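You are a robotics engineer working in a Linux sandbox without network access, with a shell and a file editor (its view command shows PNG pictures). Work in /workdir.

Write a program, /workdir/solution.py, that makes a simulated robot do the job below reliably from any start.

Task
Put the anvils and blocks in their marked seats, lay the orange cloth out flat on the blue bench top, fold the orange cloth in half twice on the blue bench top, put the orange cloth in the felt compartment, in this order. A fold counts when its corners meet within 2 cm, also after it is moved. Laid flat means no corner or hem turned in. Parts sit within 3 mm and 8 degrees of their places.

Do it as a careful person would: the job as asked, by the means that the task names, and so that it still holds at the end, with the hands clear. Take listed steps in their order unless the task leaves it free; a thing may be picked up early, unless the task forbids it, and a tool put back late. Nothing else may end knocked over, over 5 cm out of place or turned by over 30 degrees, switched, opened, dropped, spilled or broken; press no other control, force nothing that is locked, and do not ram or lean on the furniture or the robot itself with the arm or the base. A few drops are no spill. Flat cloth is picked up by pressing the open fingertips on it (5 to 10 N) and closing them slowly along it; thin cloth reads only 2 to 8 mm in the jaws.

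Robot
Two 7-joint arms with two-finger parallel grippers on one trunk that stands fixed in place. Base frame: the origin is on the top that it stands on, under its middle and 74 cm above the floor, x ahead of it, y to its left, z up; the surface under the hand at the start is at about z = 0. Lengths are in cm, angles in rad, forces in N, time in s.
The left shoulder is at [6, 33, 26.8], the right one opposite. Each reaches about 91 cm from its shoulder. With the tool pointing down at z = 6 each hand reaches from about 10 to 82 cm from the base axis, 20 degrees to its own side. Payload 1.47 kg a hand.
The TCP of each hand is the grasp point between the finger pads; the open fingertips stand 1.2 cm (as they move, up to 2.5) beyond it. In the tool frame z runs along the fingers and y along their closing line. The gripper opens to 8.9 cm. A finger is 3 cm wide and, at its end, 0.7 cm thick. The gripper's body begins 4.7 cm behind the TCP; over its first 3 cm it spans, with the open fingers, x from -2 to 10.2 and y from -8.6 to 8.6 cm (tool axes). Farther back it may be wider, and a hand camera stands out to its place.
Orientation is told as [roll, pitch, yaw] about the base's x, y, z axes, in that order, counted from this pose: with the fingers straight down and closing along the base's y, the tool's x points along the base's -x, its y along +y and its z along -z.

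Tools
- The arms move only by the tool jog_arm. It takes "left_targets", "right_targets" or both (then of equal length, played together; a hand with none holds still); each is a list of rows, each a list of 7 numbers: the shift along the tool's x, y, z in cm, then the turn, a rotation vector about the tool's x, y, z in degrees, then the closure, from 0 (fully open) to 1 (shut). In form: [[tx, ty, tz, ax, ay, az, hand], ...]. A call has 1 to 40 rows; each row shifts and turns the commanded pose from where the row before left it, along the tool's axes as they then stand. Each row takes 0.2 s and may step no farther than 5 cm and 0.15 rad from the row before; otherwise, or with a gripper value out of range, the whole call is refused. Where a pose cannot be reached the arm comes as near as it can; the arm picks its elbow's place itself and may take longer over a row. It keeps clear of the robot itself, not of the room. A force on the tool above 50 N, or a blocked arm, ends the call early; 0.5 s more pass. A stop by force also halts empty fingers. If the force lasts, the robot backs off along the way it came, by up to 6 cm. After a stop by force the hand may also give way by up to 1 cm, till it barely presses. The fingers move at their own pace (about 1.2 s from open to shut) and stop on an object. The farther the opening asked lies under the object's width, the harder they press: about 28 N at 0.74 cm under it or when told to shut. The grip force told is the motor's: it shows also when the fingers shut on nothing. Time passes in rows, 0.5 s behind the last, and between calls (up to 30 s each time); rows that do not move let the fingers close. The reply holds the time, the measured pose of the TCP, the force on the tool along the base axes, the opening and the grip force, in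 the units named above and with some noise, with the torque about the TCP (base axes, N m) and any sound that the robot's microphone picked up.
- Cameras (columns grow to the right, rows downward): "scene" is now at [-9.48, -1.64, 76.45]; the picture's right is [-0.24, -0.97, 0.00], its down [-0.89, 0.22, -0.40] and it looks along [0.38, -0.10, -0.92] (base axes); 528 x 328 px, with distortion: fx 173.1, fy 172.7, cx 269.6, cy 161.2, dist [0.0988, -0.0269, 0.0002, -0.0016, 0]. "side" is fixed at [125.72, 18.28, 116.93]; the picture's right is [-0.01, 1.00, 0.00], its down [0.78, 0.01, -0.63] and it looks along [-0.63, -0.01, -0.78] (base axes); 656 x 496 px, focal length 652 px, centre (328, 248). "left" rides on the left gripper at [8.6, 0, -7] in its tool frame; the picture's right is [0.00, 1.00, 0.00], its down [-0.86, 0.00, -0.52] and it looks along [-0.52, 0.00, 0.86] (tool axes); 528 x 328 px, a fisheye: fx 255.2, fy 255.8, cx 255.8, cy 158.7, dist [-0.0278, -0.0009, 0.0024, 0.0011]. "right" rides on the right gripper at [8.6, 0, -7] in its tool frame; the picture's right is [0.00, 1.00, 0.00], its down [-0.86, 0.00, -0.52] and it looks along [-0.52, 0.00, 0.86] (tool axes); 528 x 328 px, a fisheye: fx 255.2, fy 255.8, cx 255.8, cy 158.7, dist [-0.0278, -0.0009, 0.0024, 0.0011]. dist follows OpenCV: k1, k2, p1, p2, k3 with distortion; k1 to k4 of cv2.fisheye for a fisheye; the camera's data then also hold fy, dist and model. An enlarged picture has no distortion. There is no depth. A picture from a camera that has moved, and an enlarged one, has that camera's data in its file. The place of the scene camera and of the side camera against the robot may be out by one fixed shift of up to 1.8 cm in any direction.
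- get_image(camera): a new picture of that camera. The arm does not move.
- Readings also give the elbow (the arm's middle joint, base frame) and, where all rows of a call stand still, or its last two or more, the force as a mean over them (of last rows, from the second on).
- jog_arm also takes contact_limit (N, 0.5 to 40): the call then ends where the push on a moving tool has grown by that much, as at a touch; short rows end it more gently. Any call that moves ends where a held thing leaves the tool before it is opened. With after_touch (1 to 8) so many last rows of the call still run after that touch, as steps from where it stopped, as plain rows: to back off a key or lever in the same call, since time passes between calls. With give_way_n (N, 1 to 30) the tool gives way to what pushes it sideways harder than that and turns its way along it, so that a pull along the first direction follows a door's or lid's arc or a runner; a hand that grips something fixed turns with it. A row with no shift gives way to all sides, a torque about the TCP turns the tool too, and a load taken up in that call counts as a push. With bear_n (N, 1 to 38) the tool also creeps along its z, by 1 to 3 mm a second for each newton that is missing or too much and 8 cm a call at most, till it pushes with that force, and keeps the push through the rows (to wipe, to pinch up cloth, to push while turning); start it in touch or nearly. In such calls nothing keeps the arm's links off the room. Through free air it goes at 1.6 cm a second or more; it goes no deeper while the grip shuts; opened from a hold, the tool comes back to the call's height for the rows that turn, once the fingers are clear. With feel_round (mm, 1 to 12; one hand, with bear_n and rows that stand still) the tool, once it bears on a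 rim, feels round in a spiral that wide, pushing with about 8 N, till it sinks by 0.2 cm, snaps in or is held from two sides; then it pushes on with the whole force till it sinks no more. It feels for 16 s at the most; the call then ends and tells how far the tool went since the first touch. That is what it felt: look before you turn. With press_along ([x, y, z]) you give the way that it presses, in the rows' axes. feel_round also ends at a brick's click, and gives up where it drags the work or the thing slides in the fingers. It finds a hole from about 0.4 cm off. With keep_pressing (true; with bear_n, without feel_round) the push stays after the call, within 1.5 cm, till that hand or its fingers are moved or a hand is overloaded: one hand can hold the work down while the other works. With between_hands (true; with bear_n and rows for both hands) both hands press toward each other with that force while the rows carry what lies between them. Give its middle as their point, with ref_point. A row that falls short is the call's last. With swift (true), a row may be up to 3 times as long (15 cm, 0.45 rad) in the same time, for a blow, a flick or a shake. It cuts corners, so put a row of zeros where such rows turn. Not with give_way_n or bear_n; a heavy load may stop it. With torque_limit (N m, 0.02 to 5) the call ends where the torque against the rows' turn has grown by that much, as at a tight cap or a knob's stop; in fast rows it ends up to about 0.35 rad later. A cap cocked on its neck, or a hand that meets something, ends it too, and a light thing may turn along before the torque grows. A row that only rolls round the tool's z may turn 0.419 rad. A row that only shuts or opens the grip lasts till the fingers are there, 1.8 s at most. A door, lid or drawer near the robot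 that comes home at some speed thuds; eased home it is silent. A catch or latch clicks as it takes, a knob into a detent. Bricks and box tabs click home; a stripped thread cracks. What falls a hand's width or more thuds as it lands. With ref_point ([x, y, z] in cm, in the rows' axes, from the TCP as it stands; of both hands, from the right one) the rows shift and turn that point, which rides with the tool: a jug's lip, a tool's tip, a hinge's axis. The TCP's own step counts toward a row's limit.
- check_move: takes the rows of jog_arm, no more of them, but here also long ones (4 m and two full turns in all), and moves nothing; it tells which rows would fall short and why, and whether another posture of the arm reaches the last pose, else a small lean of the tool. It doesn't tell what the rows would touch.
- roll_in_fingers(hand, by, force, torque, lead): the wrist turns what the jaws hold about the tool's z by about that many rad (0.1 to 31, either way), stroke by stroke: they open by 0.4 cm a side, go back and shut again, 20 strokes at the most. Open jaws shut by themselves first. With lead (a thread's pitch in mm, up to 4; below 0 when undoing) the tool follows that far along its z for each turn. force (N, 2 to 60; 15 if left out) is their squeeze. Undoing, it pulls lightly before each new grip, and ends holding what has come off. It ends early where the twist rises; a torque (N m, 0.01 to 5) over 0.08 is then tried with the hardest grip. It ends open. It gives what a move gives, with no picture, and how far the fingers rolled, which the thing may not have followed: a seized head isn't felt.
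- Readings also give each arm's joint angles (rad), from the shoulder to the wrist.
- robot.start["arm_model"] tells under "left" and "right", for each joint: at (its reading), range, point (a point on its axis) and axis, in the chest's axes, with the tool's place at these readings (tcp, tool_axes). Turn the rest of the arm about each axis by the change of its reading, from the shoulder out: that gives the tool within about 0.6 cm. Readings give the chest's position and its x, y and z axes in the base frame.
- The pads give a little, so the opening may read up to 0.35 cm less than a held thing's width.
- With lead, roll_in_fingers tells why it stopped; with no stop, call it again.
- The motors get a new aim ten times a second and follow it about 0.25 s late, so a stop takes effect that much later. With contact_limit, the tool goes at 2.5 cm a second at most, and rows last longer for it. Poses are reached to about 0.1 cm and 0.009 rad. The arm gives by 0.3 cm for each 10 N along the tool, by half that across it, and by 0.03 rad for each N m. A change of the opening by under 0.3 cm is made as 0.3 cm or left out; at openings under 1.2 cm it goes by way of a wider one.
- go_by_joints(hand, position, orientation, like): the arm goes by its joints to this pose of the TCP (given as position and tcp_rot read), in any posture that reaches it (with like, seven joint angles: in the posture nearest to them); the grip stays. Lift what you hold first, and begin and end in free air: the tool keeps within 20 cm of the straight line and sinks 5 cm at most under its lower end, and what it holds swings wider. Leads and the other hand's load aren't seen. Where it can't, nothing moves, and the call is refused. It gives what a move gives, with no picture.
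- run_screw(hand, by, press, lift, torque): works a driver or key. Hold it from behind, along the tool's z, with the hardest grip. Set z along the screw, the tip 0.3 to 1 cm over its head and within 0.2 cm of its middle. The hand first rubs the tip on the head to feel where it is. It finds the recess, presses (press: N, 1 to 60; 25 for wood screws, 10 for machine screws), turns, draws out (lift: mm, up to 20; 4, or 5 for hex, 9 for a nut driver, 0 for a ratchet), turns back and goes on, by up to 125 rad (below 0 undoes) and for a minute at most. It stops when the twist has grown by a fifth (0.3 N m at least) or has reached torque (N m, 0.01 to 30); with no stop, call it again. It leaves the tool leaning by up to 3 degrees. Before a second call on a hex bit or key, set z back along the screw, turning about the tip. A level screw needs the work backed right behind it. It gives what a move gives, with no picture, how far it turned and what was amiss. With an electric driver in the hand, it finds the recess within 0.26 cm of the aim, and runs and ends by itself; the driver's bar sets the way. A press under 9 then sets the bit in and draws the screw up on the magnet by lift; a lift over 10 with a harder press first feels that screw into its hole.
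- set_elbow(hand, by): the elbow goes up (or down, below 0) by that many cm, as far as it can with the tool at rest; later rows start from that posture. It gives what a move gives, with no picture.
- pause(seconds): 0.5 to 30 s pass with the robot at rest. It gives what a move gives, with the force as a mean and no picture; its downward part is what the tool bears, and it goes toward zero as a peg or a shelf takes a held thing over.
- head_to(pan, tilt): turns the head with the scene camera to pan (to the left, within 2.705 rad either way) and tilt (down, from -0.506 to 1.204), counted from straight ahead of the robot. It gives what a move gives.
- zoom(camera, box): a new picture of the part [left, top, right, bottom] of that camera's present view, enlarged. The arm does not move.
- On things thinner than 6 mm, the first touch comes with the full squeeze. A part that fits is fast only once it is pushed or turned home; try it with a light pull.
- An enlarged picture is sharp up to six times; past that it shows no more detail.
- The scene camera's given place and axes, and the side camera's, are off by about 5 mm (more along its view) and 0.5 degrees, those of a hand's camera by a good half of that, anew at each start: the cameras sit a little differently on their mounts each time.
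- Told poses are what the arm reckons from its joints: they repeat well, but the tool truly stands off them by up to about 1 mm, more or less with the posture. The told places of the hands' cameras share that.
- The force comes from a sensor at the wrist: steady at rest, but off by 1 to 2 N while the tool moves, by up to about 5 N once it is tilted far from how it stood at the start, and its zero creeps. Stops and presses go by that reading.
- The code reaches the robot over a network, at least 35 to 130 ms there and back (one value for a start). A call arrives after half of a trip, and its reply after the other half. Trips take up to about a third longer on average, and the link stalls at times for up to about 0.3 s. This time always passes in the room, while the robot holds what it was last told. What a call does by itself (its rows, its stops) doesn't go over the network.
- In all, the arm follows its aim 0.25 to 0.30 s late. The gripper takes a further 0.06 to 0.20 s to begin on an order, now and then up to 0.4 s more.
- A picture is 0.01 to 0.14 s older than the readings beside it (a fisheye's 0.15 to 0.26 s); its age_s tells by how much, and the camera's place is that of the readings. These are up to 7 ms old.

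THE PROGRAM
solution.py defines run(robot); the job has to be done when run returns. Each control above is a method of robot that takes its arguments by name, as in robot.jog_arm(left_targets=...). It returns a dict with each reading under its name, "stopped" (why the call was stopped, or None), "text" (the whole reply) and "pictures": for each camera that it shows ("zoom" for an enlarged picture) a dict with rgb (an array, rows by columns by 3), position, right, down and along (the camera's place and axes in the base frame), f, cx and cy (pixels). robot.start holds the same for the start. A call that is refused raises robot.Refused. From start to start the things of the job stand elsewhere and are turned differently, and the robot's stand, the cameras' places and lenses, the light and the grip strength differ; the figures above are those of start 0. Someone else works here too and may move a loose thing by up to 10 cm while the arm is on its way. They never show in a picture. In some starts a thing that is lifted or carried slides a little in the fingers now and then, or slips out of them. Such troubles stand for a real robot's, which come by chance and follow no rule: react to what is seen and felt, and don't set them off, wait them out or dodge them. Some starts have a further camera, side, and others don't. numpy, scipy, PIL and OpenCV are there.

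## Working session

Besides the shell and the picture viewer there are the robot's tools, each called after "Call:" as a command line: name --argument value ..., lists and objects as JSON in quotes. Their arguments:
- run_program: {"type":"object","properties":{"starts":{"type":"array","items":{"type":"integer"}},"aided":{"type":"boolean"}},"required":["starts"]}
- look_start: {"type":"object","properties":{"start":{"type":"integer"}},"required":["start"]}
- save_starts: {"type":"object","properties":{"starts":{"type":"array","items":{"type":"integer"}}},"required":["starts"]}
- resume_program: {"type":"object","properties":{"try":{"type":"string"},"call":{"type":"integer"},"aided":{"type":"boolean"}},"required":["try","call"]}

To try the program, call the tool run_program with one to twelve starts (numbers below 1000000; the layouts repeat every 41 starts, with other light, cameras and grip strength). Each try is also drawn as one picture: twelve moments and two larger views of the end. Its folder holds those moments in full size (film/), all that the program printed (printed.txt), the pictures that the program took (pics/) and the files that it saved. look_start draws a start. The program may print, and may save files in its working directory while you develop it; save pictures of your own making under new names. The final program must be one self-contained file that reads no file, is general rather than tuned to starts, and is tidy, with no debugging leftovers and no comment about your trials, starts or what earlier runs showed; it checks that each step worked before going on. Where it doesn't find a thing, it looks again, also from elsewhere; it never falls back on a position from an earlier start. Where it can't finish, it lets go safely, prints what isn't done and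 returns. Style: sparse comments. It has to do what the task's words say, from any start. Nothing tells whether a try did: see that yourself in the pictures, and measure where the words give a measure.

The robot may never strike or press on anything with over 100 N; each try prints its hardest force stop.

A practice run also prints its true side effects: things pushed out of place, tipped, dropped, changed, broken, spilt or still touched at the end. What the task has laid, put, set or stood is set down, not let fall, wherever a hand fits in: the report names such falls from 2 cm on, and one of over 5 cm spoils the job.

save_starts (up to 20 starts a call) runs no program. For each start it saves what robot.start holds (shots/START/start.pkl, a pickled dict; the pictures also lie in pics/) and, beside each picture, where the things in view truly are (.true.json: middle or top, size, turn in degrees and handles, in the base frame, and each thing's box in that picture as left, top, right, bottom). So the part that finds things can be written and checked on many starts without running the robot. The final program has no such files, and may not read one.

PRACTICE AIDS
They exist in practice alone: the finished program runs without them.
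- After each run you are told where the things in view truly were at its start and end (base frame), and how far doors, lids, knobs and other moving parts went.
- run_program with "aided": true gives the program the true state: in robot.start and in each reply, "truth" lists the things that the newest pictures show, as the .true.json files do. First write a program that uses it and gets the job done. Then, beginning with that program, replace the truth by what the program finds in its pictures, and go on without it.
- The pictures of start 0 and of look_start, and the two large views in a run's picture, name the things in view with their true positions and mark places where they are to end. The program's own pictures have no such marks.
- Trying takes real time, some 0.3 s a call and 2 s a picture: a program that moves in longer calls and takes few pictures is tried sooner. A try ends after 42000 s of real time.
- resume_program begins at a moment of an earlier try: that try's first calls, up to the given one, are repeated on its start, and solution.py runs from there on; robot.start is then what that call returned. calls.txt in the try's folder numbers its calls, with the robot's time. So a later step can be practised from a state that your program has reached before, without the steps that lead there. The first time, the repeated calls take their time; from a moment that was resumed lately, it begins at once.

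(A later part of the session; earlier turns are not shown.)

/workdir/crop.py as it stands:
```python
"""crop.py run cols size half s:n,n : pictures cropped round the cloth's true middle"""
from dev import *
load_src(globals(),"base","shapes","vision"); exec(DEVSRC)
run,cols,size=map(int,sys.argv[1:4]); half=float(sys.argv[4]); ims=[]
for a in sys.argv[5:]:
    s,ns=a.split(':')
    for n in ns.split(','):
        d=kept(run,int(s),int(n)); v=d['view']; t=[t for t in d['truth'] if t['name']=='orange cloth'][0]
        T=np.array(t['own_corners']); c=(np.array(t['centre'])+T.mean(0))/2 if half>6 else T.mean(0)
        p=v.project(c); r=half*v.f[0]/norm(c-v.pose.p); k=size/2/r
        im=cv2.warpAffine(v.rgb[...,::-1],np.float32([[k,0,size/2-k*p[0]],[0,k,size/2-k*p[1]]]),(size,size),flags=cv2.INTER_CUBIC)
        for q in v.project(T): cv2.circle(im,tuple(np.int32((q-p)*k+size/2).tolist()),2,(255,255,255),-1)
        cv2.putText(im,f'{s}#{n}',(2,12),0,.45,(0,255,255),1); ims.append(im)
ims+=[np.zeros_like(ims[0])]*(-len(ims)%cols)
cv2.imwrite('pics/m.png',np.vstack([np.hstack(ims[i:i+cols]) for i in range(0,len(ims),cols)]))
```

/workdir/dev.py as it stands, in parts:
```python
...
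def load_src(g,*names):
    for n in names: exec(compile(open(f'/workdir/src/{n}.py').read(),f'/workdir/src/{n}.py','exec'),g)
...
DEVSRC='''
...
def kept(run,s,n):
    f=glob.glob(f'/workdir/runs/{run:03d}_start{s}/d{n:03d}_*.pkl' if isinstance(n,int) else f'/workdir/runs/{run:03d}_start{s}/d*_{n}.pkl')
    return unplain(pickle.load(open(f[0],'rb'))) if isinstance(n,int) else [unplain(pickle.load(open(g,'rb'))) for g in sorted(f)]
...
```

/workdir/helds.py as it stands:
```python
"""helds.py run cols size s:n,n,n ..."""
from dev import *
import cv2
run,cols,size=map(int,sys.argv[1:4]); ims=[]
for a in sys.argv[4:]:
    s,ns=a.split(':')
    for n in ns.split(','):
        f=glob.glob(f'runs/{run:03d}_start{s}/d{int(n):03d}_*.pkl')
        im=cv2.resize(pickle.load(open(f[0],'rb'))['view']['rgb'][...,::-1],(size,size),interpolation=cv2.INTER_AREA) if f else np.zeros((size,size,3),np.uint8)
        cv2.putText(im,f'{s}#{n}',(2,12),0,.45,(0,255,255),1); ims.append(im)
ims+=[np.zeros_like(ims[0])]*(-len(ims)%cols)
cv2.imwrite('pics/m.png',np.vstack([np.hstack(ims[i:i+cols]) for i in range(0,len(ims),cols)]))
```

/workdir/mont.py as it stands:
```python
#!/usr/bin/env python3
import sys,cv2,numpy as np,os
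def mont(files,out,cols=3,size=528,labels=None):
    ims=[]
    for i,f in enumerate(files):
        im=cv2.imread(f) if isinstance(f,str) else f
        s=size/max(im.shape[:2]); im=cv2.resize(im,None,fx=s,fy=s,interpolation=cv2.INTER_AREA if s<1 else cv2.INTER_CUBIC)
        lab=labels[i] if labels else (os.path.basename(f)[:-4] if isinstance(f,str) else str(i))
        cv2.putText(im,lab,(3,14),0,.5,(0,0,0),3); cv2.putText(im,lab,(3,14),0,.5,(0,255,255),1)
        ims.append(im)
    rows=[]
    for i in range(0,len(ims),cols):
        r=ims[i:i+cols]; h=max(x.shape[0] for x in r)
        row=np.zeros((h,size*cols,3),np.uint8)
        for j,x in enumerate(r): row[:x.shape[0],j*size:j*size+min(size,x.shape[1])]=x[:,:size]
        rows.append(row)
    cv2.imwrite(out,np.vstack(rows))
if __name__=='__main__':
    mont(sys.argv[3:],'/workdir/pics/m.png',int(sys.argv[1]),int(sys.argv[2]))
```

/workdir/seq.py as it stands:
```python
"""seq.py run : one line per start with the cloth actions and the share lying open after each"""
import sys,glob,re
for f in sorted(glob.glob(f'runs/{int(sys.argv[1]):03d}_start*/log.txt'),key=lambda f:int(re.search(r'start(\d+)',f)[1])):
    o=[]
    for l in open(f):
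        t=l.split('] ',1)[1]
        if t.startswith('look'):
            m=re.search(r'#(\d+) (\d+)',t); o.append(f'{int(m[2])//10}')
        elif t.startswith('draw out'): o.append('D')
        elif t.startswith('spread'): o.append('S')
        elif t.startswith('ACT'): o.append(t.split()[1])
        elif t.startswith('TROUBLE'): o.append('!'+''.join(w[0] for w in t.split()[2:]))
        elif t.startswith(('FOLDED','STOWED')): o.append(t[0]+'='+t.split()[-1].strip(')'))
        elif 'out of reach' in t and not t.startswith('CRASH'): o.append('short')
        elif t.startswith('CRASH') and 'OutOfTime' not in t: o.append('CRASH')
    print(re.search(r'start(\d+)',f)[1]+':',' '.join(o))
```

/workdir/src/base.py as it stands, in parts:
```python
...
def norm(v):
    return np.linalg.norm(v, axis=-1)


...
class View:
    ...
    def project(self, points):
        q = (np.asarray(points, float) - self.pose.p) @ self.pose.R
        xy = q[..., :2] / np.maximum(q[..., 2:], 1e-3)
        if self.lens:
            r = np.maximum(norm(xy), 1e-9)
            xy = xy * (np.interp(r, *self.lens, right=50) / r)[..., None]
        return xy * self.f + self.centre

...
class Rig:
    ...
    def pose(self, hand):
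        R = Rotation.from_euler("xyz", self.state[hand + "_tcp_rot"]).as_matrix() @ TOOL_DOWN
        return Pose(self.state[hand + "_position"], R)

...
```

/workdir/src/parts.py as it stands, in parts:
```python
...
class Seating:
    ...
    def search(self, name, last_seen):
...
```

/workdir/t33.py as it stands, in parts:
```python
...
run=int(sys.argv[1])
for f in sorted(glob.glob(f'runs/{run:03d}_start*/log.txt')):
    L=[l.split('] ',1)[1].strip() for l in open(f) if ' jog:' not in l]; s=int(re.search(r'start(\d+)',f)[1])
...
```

```bash
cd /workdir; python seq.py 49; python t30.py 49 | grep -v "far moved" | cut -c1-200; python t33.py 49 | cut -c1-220
```

```text
416: 21 D 31 R+ 95 f1 i !ccdnm 45 R+e 58 R- 95 He 97 f1 49 F=0.83 f2 49 F=0.82 i 24 F=1.39 st 24 F=1.24 !cldnle 24 D !cdnsitf 17 D !fdnctc 19 D 39 R- 50 R+ 79 H- 25 17 19 18 18 18 19 18 CRASH DONE
423: 22 D 40 R- 93 i 95 f1 45 F=0.73 f2 46 F=0.64 i 24 F=1.86 st 23 F=1.93 i i !ccdnm 27 D 24 R- 65 R+ 90 i 93 He 96 f1 49 F=0.89 f2 49 F=0.85 i 23 F=0.75 st 25 F=1.17 25 F=1.88 25 F=1.84 25 F=1.75 !rhdnctcc 24 D 39 R+ 27 R- 52 R+ 44 R- 85 He 93 i 94 He
430: 25 D 34 R+ 36 R- 34 R+ 44 R+ !fdnctc 44 D 29 R+ 39 R- 47 R+ 87 He 81 H- 95 f1 47 F=0.42 f2 48 F=0.46 i i !ccdnm 25 D !fdnctc 26 D 37 R- 93 He 93 He 93 He 95 f1 49 F=0.73 f2 49 F=0.79 i 23 F=1.18 st 23 F=1.09
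457: 21 D 31 R+ 87 H- 94 i 96 He 79 He 86 He 90 He 84 He 81 D !fdnctc 84 He 89 He !fdnctc 89 He 86 He 86 He 89 He 85 D 37 R- 40 R+ 38 R- 91 i 94 He 84 H- 95 i 96 He !fdnctc 96 i 96 f1 re re re !cfewnls 85 89 He 87 He 83 He 94 He
464: 22 D 30 R+ 27 D 30 R- 88 He 85 H- 90 He 80 He 82 He 95 f1 i !ccdnm 45 R+e 48 R- 45 R+ 47 R- !fdnctc 47 R- 90 i 93 He 95 f1 48 F=0.51 f2 49 F=0.42 i 24 F=1.05 st 24 F=0.96 i 21 F=1.12 !cldnle 23 D 55 R- 78 He 95 f1
471: 25 D 31 R+ 35 D 34 D 41 R+ !fdnctc 42 D 30 R- 47 R+e 91 He 93 f1 i !ccdnm 45 R- 95 f1 48 F=0.91 f2 49 F=0.91 i 23 F=1.63 st 24 F=1.79 i i 22 F=1.85 !cldnle 24 D 28 R- 36 R+ 41 R- !fdnctc 43 R- 44 D 37 R- 39 R+
473: 23 D 29 R+ 40 D 56 R- 83 He 97 f1 49 F=0.42 f2 49 F=0.42 i 24 F=1.06 st 24 F=0.95 i 23 F=1.12 S=1.12 DONE 25 D 43 R+ 45 R- 75 He 95 i 96 f1 49 F=1.74 f2 49 F=1.68 i 24 F=1.33 st 24 F=1.29 i 23 F=1.69 !cldnle 25 D 47 R- 83 He 92 He
498: 21 D 29 R- 29 R+ 38 R- 72 R+ 83 H- 91 i 94 He 96 i 97 f1 49 F=1.08 f2 49 F=1.12 i 24 F=0.96 st 24 F=0.95 i 24 F=0.75 S=0.75 DONE 25 D 44 R+ 45 R- 77 He 73 R- 87 He 89 He 92 i 96 He 94 i 95 He 97 f1 49 F=0.45 f2 49 F=0.41
505: 22 D 33 D 29 R+ 33 R- 43 R+ 82 H- 94 f1 49 F=0.88 f2 49 F=0.91 i 24 F=0.75 st 24 F=0.88 i 23 F=1.85 !cldnle 25 D 30 R- 31 R+ 30 R- 32 R+ 51 R- 94 He 97 f1 49 F=0.99 f2 49 F=0.96 i 24 F=1.2 st 24 F=1.2 i 24 F=1.88 S=1.88 DONE 26 D
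512: 25 D 38 R- 41 R+ 42 D 29 R- 34 D 41 R+ 91 i 91 He 92 i 92 He 96 i 96 f1 46 F=1.17 f2 46 F=1.17 i i !ccdnm 24 D !fdnctc 25 D 43 R+ 49 R- 90 He 95 f1 49 F=0.55 f2 49 F=0.52 i 24 F=0.54 st 25 F=1.13 i 23 F=1.12 !cldnle 25 D 19 D
514: 22 D 30 R- 46 R+ 83 H- 92 i 94 He 97 i 98 f1 47 F=1.8 f2 48 F=1.71 i 25 F=1.24 st 25 F=1.1 i i !ccdnm 28 D 41 R+ 42 D 31 D 50 R+e 88 He 90 He 94 He 97 f1 49 F=0.99 f2 49 F=0.94 i 25 F=1.07 st 24 F=1.05
555: 22 D 45 R- 49 R+e 72 R- 83 He 84 He !fdnctc 82 He 77 H+ 66 R+e 96 f1 49 F=0.9 f2 49 F=0.94 i i !ccdnm 24 D 34 R+ 41 R- !cdnsitf 25 29 R- 35 D 28 D 37 R+ 83 He 75 H- 94 f1 49 F=0.91 f2 49 F=0.91
416#38 pinch1 held0 [  1.1 -29.4   3. ] pair [-0.2 -0.3  0.4] farpair [0.8 0.4 0. ]
    held-far   [ -0.7 -16.   14.8] [ 1.  -6.3  9.4] [ 0.7 -3.1  6.5] [ 0.9 -0.8  2.9] [ 1.  -0.7  2.4] [0.8 0.4 0.2]  pair [-0.6  0.5  0.4]
423#20 pinch1 held0 [  1.6 -29.2   2.9] pair [-0.1 -0.2  0.4] farpair [0.2 0.7 0. ]
    held-far   [  1.1 -15.5  14.7] [ 0.8 -5.8  9.2] [ 0.8 -2.9  6.4] [ 0.7 -0.8  2.7] [ 0.5 -0.8  2.2] [-0.1 -0.3  1.1]  pair [-0.7  0.7 -1.7]
423#70 pinch1 held0 [  1.6 -29.1   3. ] pair [-0.1 -0.4  0.4] farpair [0.9 0.3 0. ]
    held-far   [ -0.4 -15.9  14.8] [ 1.  -5.9  9.5] [ 0.9 -3.2  6.5] [ 0.7 -0.7  2.9] [ 1.  -0.6  2.3] [0.2 0.3 0.2]  pair [-0.3  0.6  0.2]
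430#44 pinch1 held0 [  2.5 -29.    2.8] pair [-0.2  0.1  0.3] farpair [ 0.2  0.4 -0.1]
    held-far   [  1.4 -15.6  14.4] [ 1.4 -6.1  9.2] [ 1.  -4.2  6.1] [ 0.7 -3.5  2.7] [ 0.6 -3.4  2.2] [-0.1 -2.6  0.3]  pair [-0.  -0.1 -0.2]
430#87 pinch1 held0 [  1.7 -29.6   2.8] pair [-0.2  0.1  0. ] farpair [ 0.8 -0.   0.1]
    held-far   [  0.1 -15.4  14.8] [ 1.1 -6.1  9. ] [ 1.  -2.9  6.1] [ 1.  -0.7  2.6] [ 1.4 -0.5  2.1] [1.  0.2 0.2]  pair [-0.1 -0.1  0.1]
464#67 pinch1 held0 [  2.2 -29.3   3. ] pair [-0.  -0.2  0.3] farpair [-0.1  0.4 -0.1]
    held-far   [  1.7 -15.7  14.7] [ 1.6 -5.8  9.3] [ 1.4 -2.7  6.4] [ 1.3 -0.8  2.8] [ 1.1 -1.1  2.1] [ 0.8 -0.2  0.3]  pair [ 0.2 -0.  -0.3]
471#51 pinch1 held0 [  2.2 -29.5   2.9] pair [-0.2 -0.2  0.4] farpair [-0.1  0.1 -0.9]
    held-far   [  1.2 -15.8  14.4] [ 0.9 -5.7  8.9] [ 1.1 -3.1  5.8] [ 0.8 -0.8  2.4] [ 1.2 -0.9  1.6] [ 1.7 -0.2  1.8]  pair [-0.4  0.2  0.4]
473#28 pinch1 held0 [  2.  -29.2   2.8] pair [ 0.1 -0.1  0.2] farpair [-0.5  0.2 -0.1]
    held-far   [  1.3 -14.5  14.6] [ 1.  -5.   9.1] [ 1.1 -2.7  6.2] [ 1.1 -0.6  2.6] [ 1.  -0.6  2.5] [0.4 0.  0.6]  pair [ 0.2  0.2 -0.8]
473#78 pinch1 held0 [  1.5 -29.    2.6] pair [-0.5  0.2  0.2] farpair [-0.7  0.4 -1.3]
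    held-far   [  0.8 -15.   13.8] [ 0.6 -5.8  8.2] [ 1.  -2.7  5.4] [ 1.2 -0.5  2.1] [ 1.4 -0.8  1.6] [0.6 0.3 0.3]  pair [-0.6 -0.4  0.7]
498#36 pinch1 held0 [  1.1 -29.1   2.9] pair [-0.1 -0.3  0.2] farpair [ 0.4  0.  -0.1]
    held-far   [ -0.3 -15.6  14.4] [ 0.8 -6.2  9.1] [ 0.8 -3.4  6.2] [ 0.8 -0.9  2.7] [ 0.8 -0.8  2. ] [0.1 0.2 0.7]  pair [0.3 0.2 0.9]
505#31 pinch1 held0 [  1.7 -28.9   2.8] pair [ 0.3 -0.2  0.1] farpair [-0.1  0.5 -0.7]
    held-far   [  1.5 -14.4  14.3] [ 1.  -5.6  8.8] [ 1.2 -2.6  6. ] [ 1.1 -0.8  2.6] [ 1.3 -0.9  2. ] [0.4 0.  0.1]  pair [ 0.5 -0.2 -0.1]
505#89 pinch1 held0 [  2.5 -29.6   2.8] pair [-0.7  0.5  0.2] farpair [ 0.1 -0.  -0.1]
    held-far   [  1.5 -15.4  14.9] [ 2.1 -5.7  9.2] [ 1.9 -2.7  6.3] [ 1.8 -0.6  2.6] [ 1.6 -0.6  2.1] [1.1 0.2 0.8]  pair [-0.2 -0.2 -0.7]
512#43 pinch1 held0 [  2.3 -29.3   2.5] pair [-1.1  0.2  1. ] farpair [ 0.2  0.5 -0.3]
    held-far   [  1.9 -15.2  14.4] [ 1.7 -5.6  8.9] [ 1.7 -2.7  6. ] [ 1.7 -0.9  2.5] [ 1.8 -0.9  1.7] [ 1.2 -0.3  0.3]  pair [-1.   1.2 -0.4]
512#83 pinch1 held0 [  1.5 -28.5   3. ] pair [-0.2  0.3  0. ] farpair [-0.2  0.4 -0.1]
    held-far   [ -0.3 -16.2  14.5] [ 1.1 -6.3  9.2] [ 0.7 -3.4  6.3] [ 0.6 -1.1  2.9] [ 0.8 -1.1  2.2] [0. 0. 1.]  pair [-0.3  0.1  0.4]
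514#30 pinch1 held0 [  1.8 -29.3   2.5] pair [ 0.9 -0.9  0.1] farpair [0.  0.2 0.1]
    held-far   [  0.6 -15.1  14.4] [ 0.4 -5.7  8.9] [ 1.8 -2.8  5.9] [ 1.5 -0.9  2.2] [ 1.5 -0.9  1.6] [ 0.8 -0.2  0.4]  pair [0.7 0.5 0.1]
514#91 pinch1 held0 [  1.7 -29.4   2.6] pair [-0.7  0.3  0.2] farpair [-0.   0.9 -0.3]
    held-far   [  0.6 -15.7  14.3] [ 1.2 -6.   8.8] [ 1.1 -2.9  5.8] [ 1.2 -0.5  2.5] [ 1.1 -0.4  1.8] [0.5 0.1 0.4]  pair [-0.2 -0.3  0.3]
555#38 pinch1 held0 [  1.7 -29.8   2.8] pair [-0.5 -0.1  0.5] farpair [-0.7  0.1 -0.1]
    held-far   [  0.7 -15.7  14.8] [ 1.5 -6.3  9.2] [ 1.4 -2.9  6.1] [ 1.6 -0.3  2.6] [ 1.6 -0.1  2. ] [1.2 0.8 0.7]  pair [-0.9 -0.8  0.2]
416 | 37 | f2 | 0.20 | [ 2.0 -1.8  0.0] [ 3.3 -0.2  1.0] | z[-1.9 -0.6] | [ 2.2 -0.3  0.1] [ 1.9 -0.4  0.2]
423 | 19 | f2 | 0.20 | [ 1.3 -1.4  0.2] [ 3.3 -0.3  0.5] | z[-2.0 -1.1] | [ 1.6 -0.3  0.2] [ 2.2 -0.4  0.2]
423 | 37 | st | 0.31 | [ 2.4 -0.6  0.1] [ 2.5 -1.3  0.2] [ 3.1 -0.3  0.5] [ 3.4 -0.2  2.2] | z[-1.8 -1.7 -1.2  0.5] | [1.7 0.0 0.1] [ 1.5 -1.0  0.1] [ 1.9 -0.1  0.1] [ 1.6 -0.2  0.2]
423 | 69 | f2 | 0.20 | [ 2.6 -1.2  0.1] [ 3.5 -0.4  1.0] | z[-1.7 -0.6] | [ 2.3 -0.2  0.1] [ 1.9 -0.4  0.2]
423 | 87 | st | 0.25 | [ 2.8 -0.0  0.2] [ 1.6 -0.1  0.2] [ 2.0 -0.3  0.7] [ 1.9 -0.3  0.8] | z[-1.6 -1.9 -1.3 -1.2] | [2.1 0.5 0.2] [0.9 0.3 0.1] [ 0.8 -0.1  0.1] [ 0.8 -0.0  0.1]
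423 | 90 | st | 0.20 | [ 2.7 -0.3  0.1] [ 1.3 -0.7  0.5] [ 1.5 -0.8  0.9] [ 1.3 -0.8  0.9] | z[-1.6 -1.6 -1.2 -1.2] | [2.0 0.4 0.2] [ 0.4 -0.3  0.1] [ 0.5 -0.4  0.2] [ 0.2 -0.3  0.2]
423 | 93 | st | 0.25 | [ 2.9 -0.2  0.1] [ 1.9 -0.5  0.6] [ 1.5 -0.9  1.0] [ 1.8 -1.0  1.0] | z[-1.6 -1.4 -1.1 -1.0] | [2.1 0.3 0.1] [ 0.7 -0.1  0.2] [ 0.4 -0.5  0.1] [ 0.6 -0.6  0.1]
430 | 43 | f2 | 0.19 | [ 1.6 -1.6  0.1] [ 1.8 -1.7  0.1] | z[-2.0 -1.9] | [ 1.5 -0.3  0.1] [ 1.9 -0.5  0.2]
430 | 86 | f2 | 0.19 | [ 2.2 -1.0  0.1] [3.1 0.0 0.6] | z[-1.7 -0.9] | [ 1.8 -0.1  0.2] [1.8 0.2 0.1]
430 | 104 | st | 0.32 | [ 2.1 -1.0  0.1] [3.0 0.1 1.2] [3.1 0.2 1.3] [ 2.9 -0.9  1.4] | z[-1.8 -0.5 -0.4 -0.3] | [ 1.8 -0.2  0.0] [1.4 0.1 0.1] [1.7 0.3 0.2] [ 1.4 -0.9  0.1]
464 | 66 | f2 | 0.19 | [ 2.4 -0.7  0.1] [ 2.0 -1.2  0.1] | z[-1.7 -1.8] | [ 2.2 -0.2  0.2] [ 1.6 -0.1  0.1]
464 | 84 | st | 0.36 | [ 2.6 -1.1  0.1] [3.4 0.0 0.2] [ 3.5 -0.2  1.0] [ 3.2 -0.4  1.0] | z[-1.7 -1.3 -0.6 -0.6] | [ 2.2 -0.0  0.0] [2.2 0.4 0.1] [2.0 0.1 0.3] [ 1.6 -0.2  0.2]
471 | 50 | f2 | 0.20 | [ 1.9 -0.9  0.1] [ 2.1 -1.2  0.2] | z[-1.9 -1.8] | [ 1.5 -0.0  0.1] [ 2.1 -0.0  0.2]
471 | 68 | st | 0.43 | [ 2.2 -1.1  0.2] [3.5 0.3 1.1] [ 3.6 -0.5  2.3] [ 3.3 -0.0  2.6] | z[-1.7 -0.5  0.7  0.9] | [ 1.8 -0.3  0.1] [1.8 0.2 0.2] [ 1.7 -0.6  0.2] [1.4 0.0 0.3]
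473 | 27 | f2 | 0.20 | [ 2.8 -0.8  0.0] [ 1.5 -1.5  0.1] | z[-1.7 -2.0] | [ 2.1 -0.3  0.0] [ 1.7 -0.4  0.0]
473 | 45 | st | 0.35 | [ 2.2 -1.1  0.0] [ 2.5 -0.8  0.1] [ 2.9 -0.7  0.8] [ 3.6 -0.1  1.5] | z[-1.8 -1.7 -0.9  0.0] | [ 1.6 -0.4 -0.1] [ 1.7 -0.1  0.0] [ 1.5 -0.3 -0.0] [ 1.8 -0.1  0.1]
473 | 77 | f2 | 0.20 | [ 2.6 -1.2  0.1] [3.0 0.0 0.5] | z[-1.6 -1.1] | [ 1.7 -0.4  0.0] [1.6 0.2 0.0]
473 | 95 | st | 0.31 | [ 2.0 -1.0  0.1] [3.4 0.1 1.4] [ 2.9 -0.8  1.5] [ 3.6 -0.3  1.5] | z[-1.8 -0.1 -0.2  0.0] | [ 1.7  0.0 -0.0] [1.6 0.1 0.0] [ 1.1 -0.9  0.0] [ 1.9 -0.4  0.1]
498 | 35 | f2 | 0.19 | [ 1.8 -1.8  0.1] [ 3.5 -0.4  1.5] | z[-1.8  0.0] | [ 2.1 -0.5  0.2] [ 1.9 -0.6  0.2]
498 | 53 | st | 0.27 | [ 2.1 -0.4  0.1] [ 1.8 -0.9  0.1] [ 2.2 -0.5  0.2] [ 3.2 -0.1  0.8] | z[-1.8 -1.9 -1.7 -0.8] | [1.5 0.3 0.1] [1.0 0.1 0.0] [1.6 0.3 0.1] [1.9 0.1 0.1]
498 | 101 | f2 | 0.19 | [ 2.2 -1.5  0.2] [ 3.0 -0.7  0.6] | z[-1.7 -1.0] | [ 1.8 -0.6  0.1] [ 1.9 -0.5  0.2]
505 | 30 | f2 | 0.20 | [ 2.4 -1.3  0.1] [ 2.6 -0.9  0.2] | z[-1.7 -1.6] | [ 1.7 -0.6  0.1] [ 1.9 -0.3  0.2]
505 | 48 | st | 0.31 | [ 1.9 -1.4  0.1] [3.2 0.3 1.0] [ 3.4 -0.1  1.2] [ 2.9 -0.3  1.5] | z[-1.7 -0.5 -0.3 -0.2] | [ 1.9 -0.2  0.0] [1.6 0.3 0.1] [ 1.7 -0.1  0.3] [ 1.1 -0.4  0.1]
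505 | 88 | f2 | 0.20 | [ 2.0 -0.2  0.1] [ 3.3 -0.3  0.8] | z[-1.8 -0.8] | [1.5 0.6 0.1] [ 1.9 -0.2  0.1]
505 | 106 | st | 0.36 | [3.2 0.3 0.1] [ 2.0 -1.0  0.1] [ 3.7 -0.4  1.0] [ 2.9 -0.2  1.3] | z[-1.5 -1.8 -0.5 -0.4] | [1.9 0.7 0.2] [1.7 0.4 0.0] [ 2.1 -0.3  0.2] [ 1.3 -0.1  0.1]
512 | 42 | f2 | 0.20 | [ 1.5 -0.4  0.1] [ 2.5 -1.2  0.2] | z[-1.9 -1.6] | [1.0 0.2 0.1] [ 2.2 -0.8  0.1]
512 | 82 | f2 | 0.20 | [ 2.2 -1.4  0.1] [ 3.3 -0.3  0.7] | z[-1.8 -1.0] | [ 1.9 -0.8  0.1] [ 2.1 -0.4  0.1]
512 | 100 | st | 0.27 | [ 2.0 -1.0  0.2] [ 2.7 -0.5  0.8] [ 2.8 -0.6  0.9] [3.7 0.4 0.9] | z[-1.8 -1.0 -0.9 -0.6] | [ 1.4 -0.2  0.0] [ 1.2 -0.4  0.1] [ 1.4 -0.5  0.1] [2.4 0.7 0.2]
514 | 29 | f2 | 0.21 | [ 1.7 -0.6  0.1] [ 3.2 -0.8  1.3] | z[-1.9 -0.3] | [ 1.4  0.6 -0.0] [ 1.5 -0.6  0.1]
514 | 47 | st | 0.32 | [ 1.9 -0.9  0.0] [ 3.5 -0.3  0.4] [ 3.0 -0.1  1.1] [ 3.0 -0.7  1.4] | z[-1.9 -1.1 -0.6 -0.3] | [ 1.7  0.2 -0.0] [ 2.1 -0.2 -0.0] [ 1.4 -0.1  0.1] [ 1.3 -0.6  0.1]
514 | 90 | f2 | 0.21 | [ 2.1 -1.5  0.1] [ 2.6 -0.1  0.3] | z[-1.8 -1.5] | [ 1.8 -0.5  0.1] [1.5 0.2 0.1]
514 | 108 | st | 0.37 | [ 1.1 -1.6  0.1] [2.6 0.6 0.7] [3.0 0.3 1.1] [ 2.8 -0.4  1.3] | z[-2.1 -1.1 -0.6 -0.5] | [ 0.2 -1.5  0.0] [ 0.9  0.9 -0.1] [1.5 0.3 0.1] [ 0.9  0.1 -0.0]
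555 | 37 | f2 | 0.20 | [ 2.5 -0.9  0.1] [2.8 0.3 1.0] | z[-1.7 -0.8] | [ 1.9 -0.1  0.1] [1.4 0.3 0.2]
555 | 91 | f2 | 0.20 | [ 2.3 -1.1  0.1] [ 3.6 -0.5  0.9] | z[-1.7 -0.6] | [ 1.8 -0.4  0.2] [ 2.0 -0.5  0.2]
```

```bash
cd /workdir; python - <<'E'
import glob,re
o=[]
for f in sorted(glob.glob('runs/049_start*/log.txt')):
    L=[l.split('] ',1)[1].strip() for l in open(f) if ' jog:' not in l]; s=re.search(r'start(\d+)',f)[1]; st=False
    for i,l in enumerate(L):
        if l.startswith('ACT: st'): st=True
        if l.startswith('dangle'): print(s,l[:22])
        if st and l.startswith(('STOWED','TROUBLE')):
            st=False; k=max(j for j in range(i) if L[j].startswith(('look','front'))); print('   ',s,L[k][:130],l[:60]); o.append(s+':'+re.search(r'#(\d+)',L[k])[1])
print(' '.join(o)); open('args.txt','w').write(' '.join(o))
E
python helds.py 49 4 380 $(cat args.txt)
```

```text
    416 look: #53 248.71 [[15.2, 15.5, 16.6, 13.8], [2.5, 0.3, 0.4, 0.1], [1.8, 1.8, 1.6, 1.7]] ([[25.1, -25.1, 0.2], [24.6, -24.3, 0.2],  TROUBLE: the cloth's layers do not lie evenly
423 dangle: #40 0.00 ([[-7
    423 front: #44 right 4 SPREAD 3.55 ('ERR', 2.44) ([[6.1, -3.8, 3.4], [7.0, -4.5, 2.1], [7.4, -4.5, 1.9], [7.2, -5.3, 1.9]], 4.2, 0.27) TROUBLE: the cloth's corners do not meet
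    423 look: #94 251.15 [[16.4, 14.7, 16.4, 13.8], [1.4, 0.4, 0.3, 0.3], [1.7, 1.9, 1.7, 1.9]] ([[25.5, -23.6, 0.2], [25.2, -23.7, 0.3],  TROUBLE: the right hand did not catch the cloth's corner
430 dangle: #107 0.00 ([[-
464 dangle: #87 0.00 ([[-6
    464 look: #91 214.99 [[13.4, 12.2, 15.3, 15.5], [0.7, 0.7, 0.6, 0.9], [1.8, 2.2, 1.9, 1.7]] ([[7.9, -5.4, 1.9], [7.9, -4.7, 2.0], [7.0 TROUBLE: the cloth's layers do not lie evenly
471 dangle: #71 0.00 ([[-6
    471 look: #76 229.15 [[13.1, 14.1, 15.3, 15.5], [0.5, 1.0, 0.6, 1.2], [1.8, 2.1, 1.9, 1.7]] ([[7.5, -4.6, 1.9], [6.8, -3.3, 2.9], [6.4 TROUBLE: the cloth's layers do not lie evenly
473 dangle: #48 0.00 ([[-6
    473 look: #52 239.98 [[14.6, 15.1, 15.3, 15.5], [0.2, 0.4, 0.4, 0.5], [1.7, 1.7, 1.7, 1.7]] ([[7.5, -4.9, 2.1], [7.2, -4.5, 2.7], [6.5 STOWED: [8.61 9.05 1.8 ] ('ERR', 1.12)
473 dangle: #98 0.00 ([[-7
    473 look: #102 233.95 [[12.4, 15.7, 15.1, 15.6], [2.0, 1.2, 0.5, 1.1], [2.0, 1.7, 1.8, 1.8]] ([[5.6, -4.4, 2.4], [6.6, -4.5, 2.9], [7. TROUBLE: the cloth's layers do not lie evenly
498 dangle: #56 0.00 ([[-6
    498 look: #60 240.86 [[13.8, 15.6, 15.1, 16.0], [0.4, 0.4, 0.3, 0.5], [2.0, 1.6, 1.8, 1.7]] ([[7.4, -4.1, 2.3], [6.9, -4.2, 2.3], [6.8 STOWED: [9.39 8.12 1.8 ] ('ERR', 0.75)
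505 dangle: #51 0.00 ([[-6
    505 look: #55 236.49 [[13.1, 15.0, 14.8, 15.6], [0.6, 1.7, 0.5, 0.6], [1.9, 2.1, 1.8, 1.7]] ([[7.7, -5.0, 1.9], [6.5, -4.3, 2.3], [6.2 TROUBLE: the cloth's layers do not lie evenly
505 dangle: #109 0.00 ([[-
    505 look: #113 246.90 [[15.6, 15.2, 15.4, 15.7], [0.3, 0.3, 0.2, 0.2], [1.8, 1.6, 1.8, 1.7]] ([[7.0, -4.4, 2.3], [6.5, -4.2, 2.2], [8. STOWED: [8.49 9.03 1.8 ] ('ERR', 1.88)
512 dangle: #103 0.00 ([[-
    512 look: #107 239.82 [[15.2, 13.1, 15.3, 16.0], [0.5, 0.8, 0.4, 0.6], [1.9, 1.7, 1.9, 1.8]] ([[6.9, -4.3, 2.0], [7.4, -4.7, 1.9], [7. TROUBLE: the cloth's layers do not lie evenly
514 dangle: #50 0.00 ([[-6
    514 front: #54 right 4 SPREAD 2.75 ('ERR', 2.28) ([[7.6, -4.6, 2.3], [8.1, -4.5, 1.9], [5.9, -4.1, 2.4], [6.6, -4.1, 2.3]], 4.0, 0.27) TROUBLE: the cloth's corners do not meet
416:53 423:44 423:94 464:91 471:76 473:52 473:102 498:60 505:55 505:113 512:107 514:54
```

View /workdir/pics/m.png

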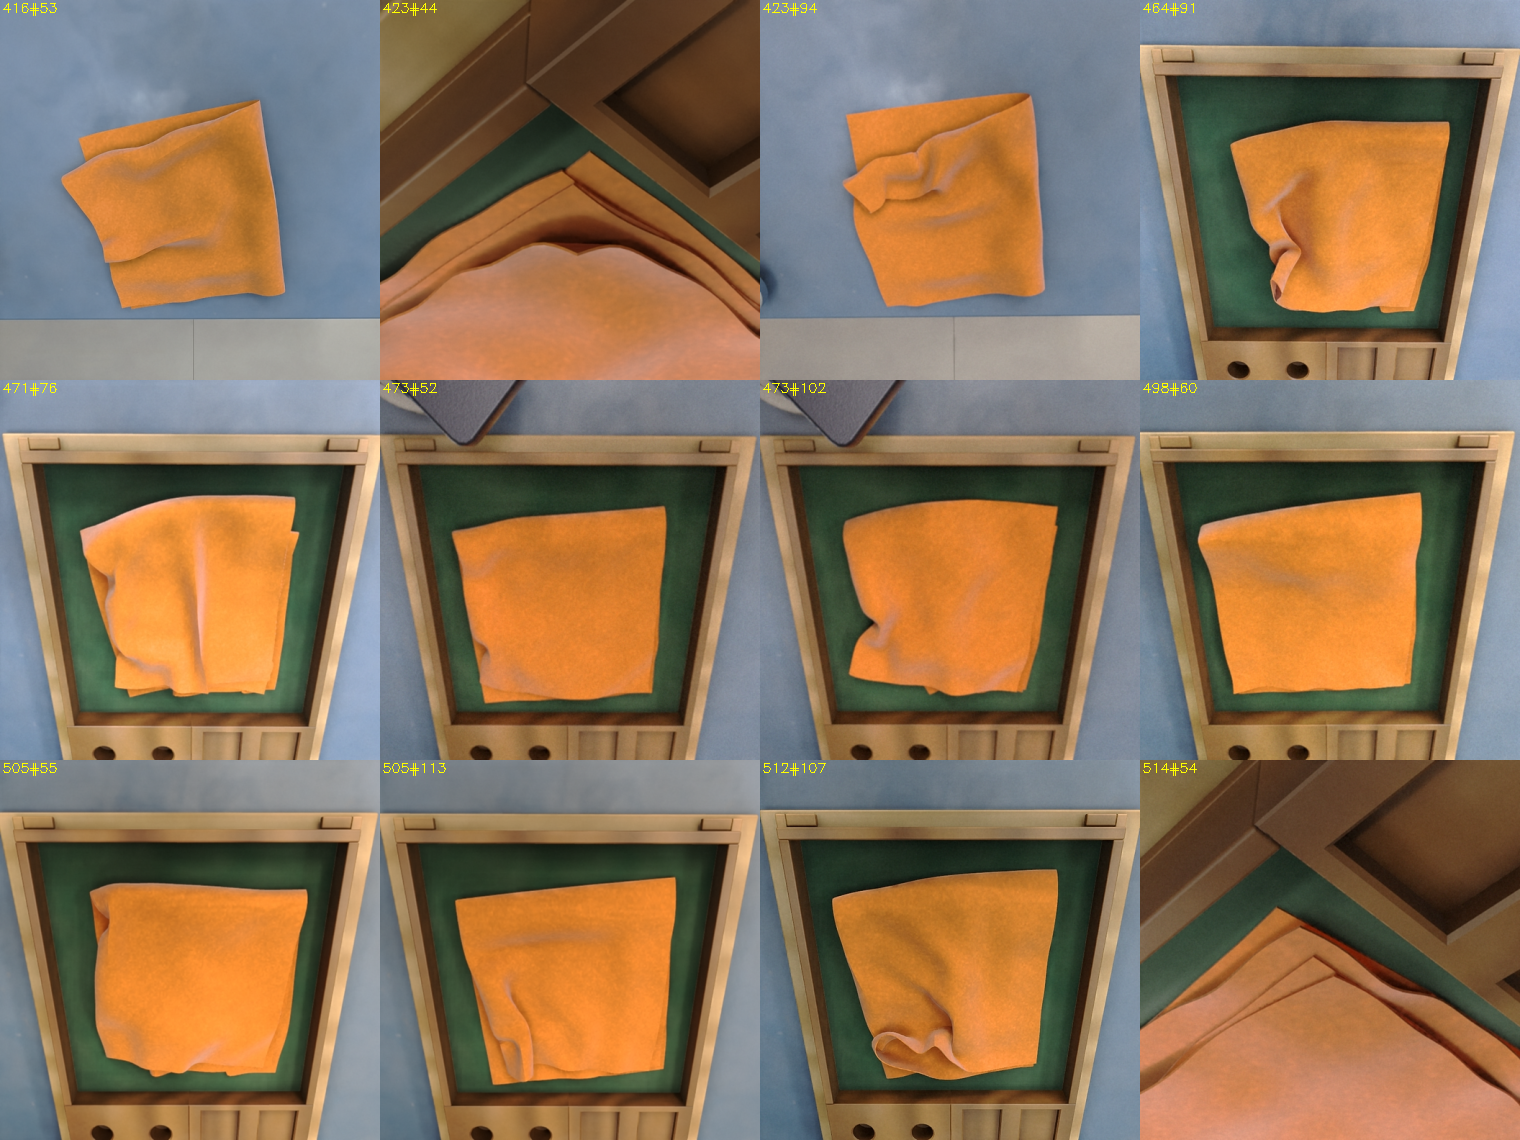

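```bash
cd /workdir; python crop.py 49 6 260 13 464:81,82,85,86,88,89 512:97,98,101,102,104,105 473:92,93,96,97,99,100 416:49,50,52,53 423:84,85
```

```text
(no output)
```

View /workdir/pics/m.png

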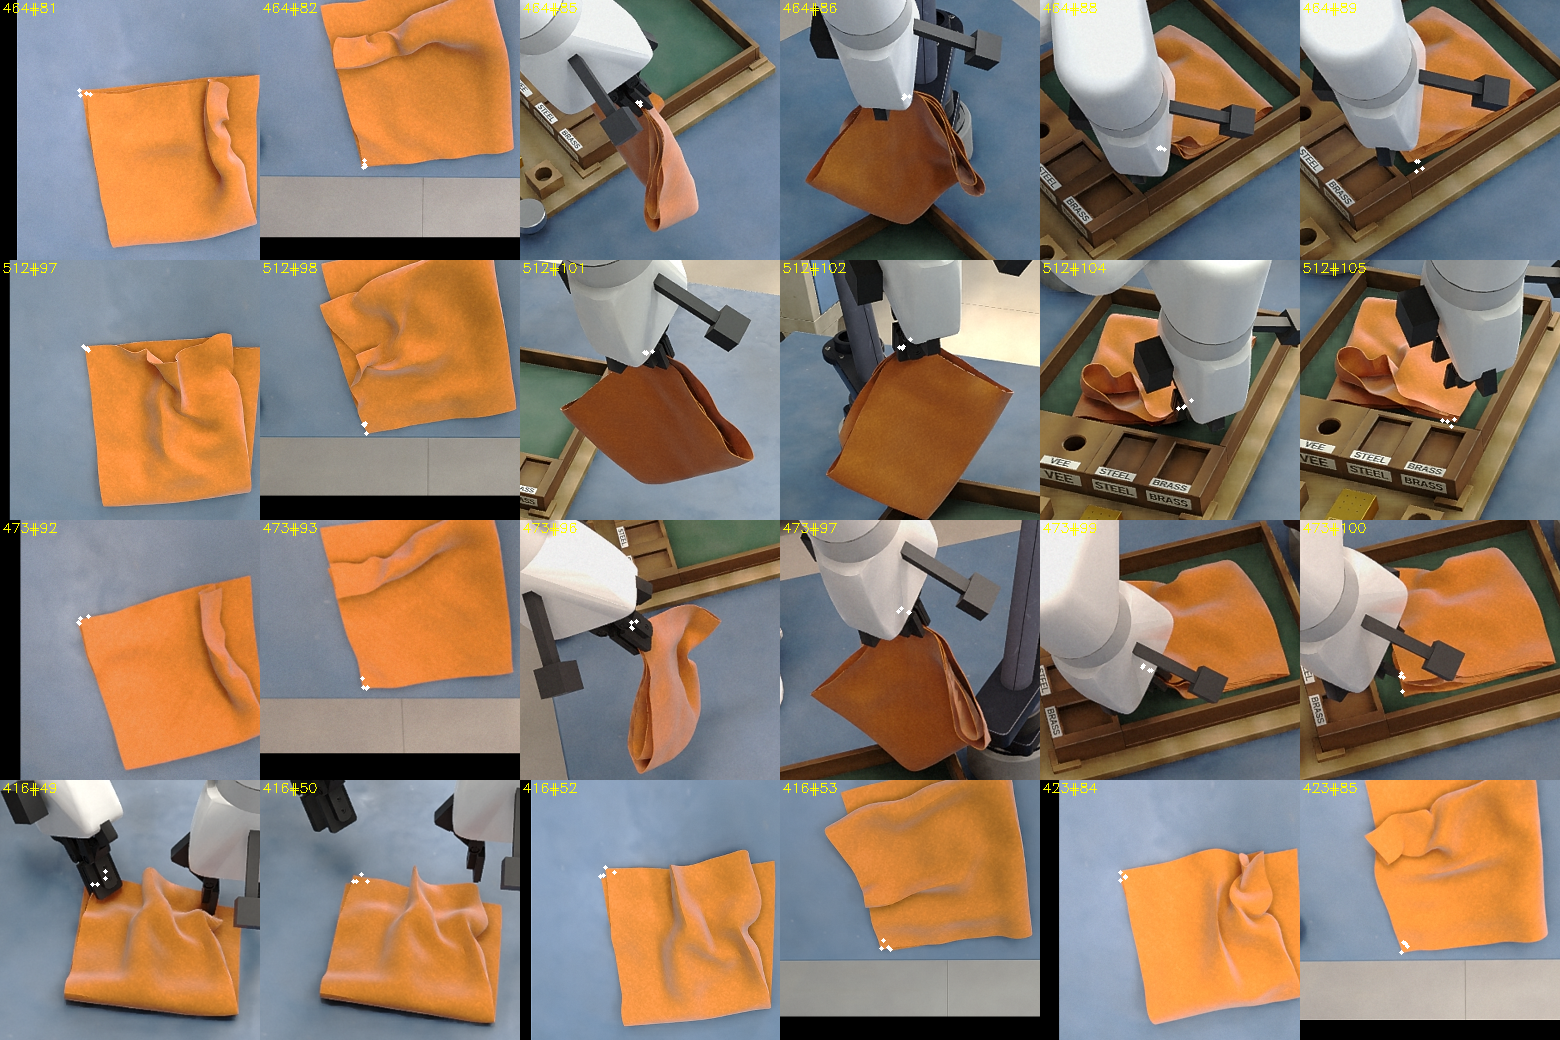

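```bash
cd /workdir; cat > t34.py <<'E'
"""t34.py runs size : the look after each fold 2, cropped"""
from dev import *
import re,cv2
load_src(globals(),"base","shapes","vision"); exec(DEVSRC)
ims=[];size=int(sys.argv[2]); back=int(sys.argv[3]) if len(sys.argv)>3 else 0
for run in map(int,sys.argv[1].split(',')):
  for f in sorted(glob.glob(f'runs/{run:03d}_start*/log.txt')):
    L=[l.split('] ',1)[1].strip() for l in open(f) if ' jog:' not in l]; s=int(re.search(r'start(\d+)',f)[1])
    for i,l in enumerate(L):
        if l.startswith('joints'):
            t=next((t for t in L[i:] if t.startswith('look')),None)
            if not t: continue
            n=int(re.search(r'#(\d+)',t)[1]); d=kept(run,s,n); v=d['view']; c=np.mean(d['outline'],0)
            a=max(j for j in range(i) if L[j]=='ACT: f2'); cl=[x for x in L[a:i] if x.startswith('closed')][-1].split()[1]; w=[x for x in L[a:i] if x.startswith('pinched')][-1].split()[1]
            p=v.project(c); r=11.5*v.f[0]/norm(c-v.pose.p); k=size/2/r
            im=cv2.warpAffine(v.rgb[...,::-1],np.float32([[k,0,size/2-k*p[0]],[0,k,size/2-k*p[1]]]),(size,size),flags=cv2.INTER_CUBIC)
            cv2.putText(im,f'{run} {s}#{n} g{cl} {w}',(2,12),0,.42,(0,255,255),1); ims.append(im)
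cols=1560//size
ims+=[np.zeros_like(ims[0])]*(-len(ims)%cols)
cv2.imwrite('pics/m.png',np.vstack([np.hstack(ims[i:i+cols]) for i in range(0,len(ims),cols)]))
E
python t34.py 48,49 220
```

```text
(no output)
```

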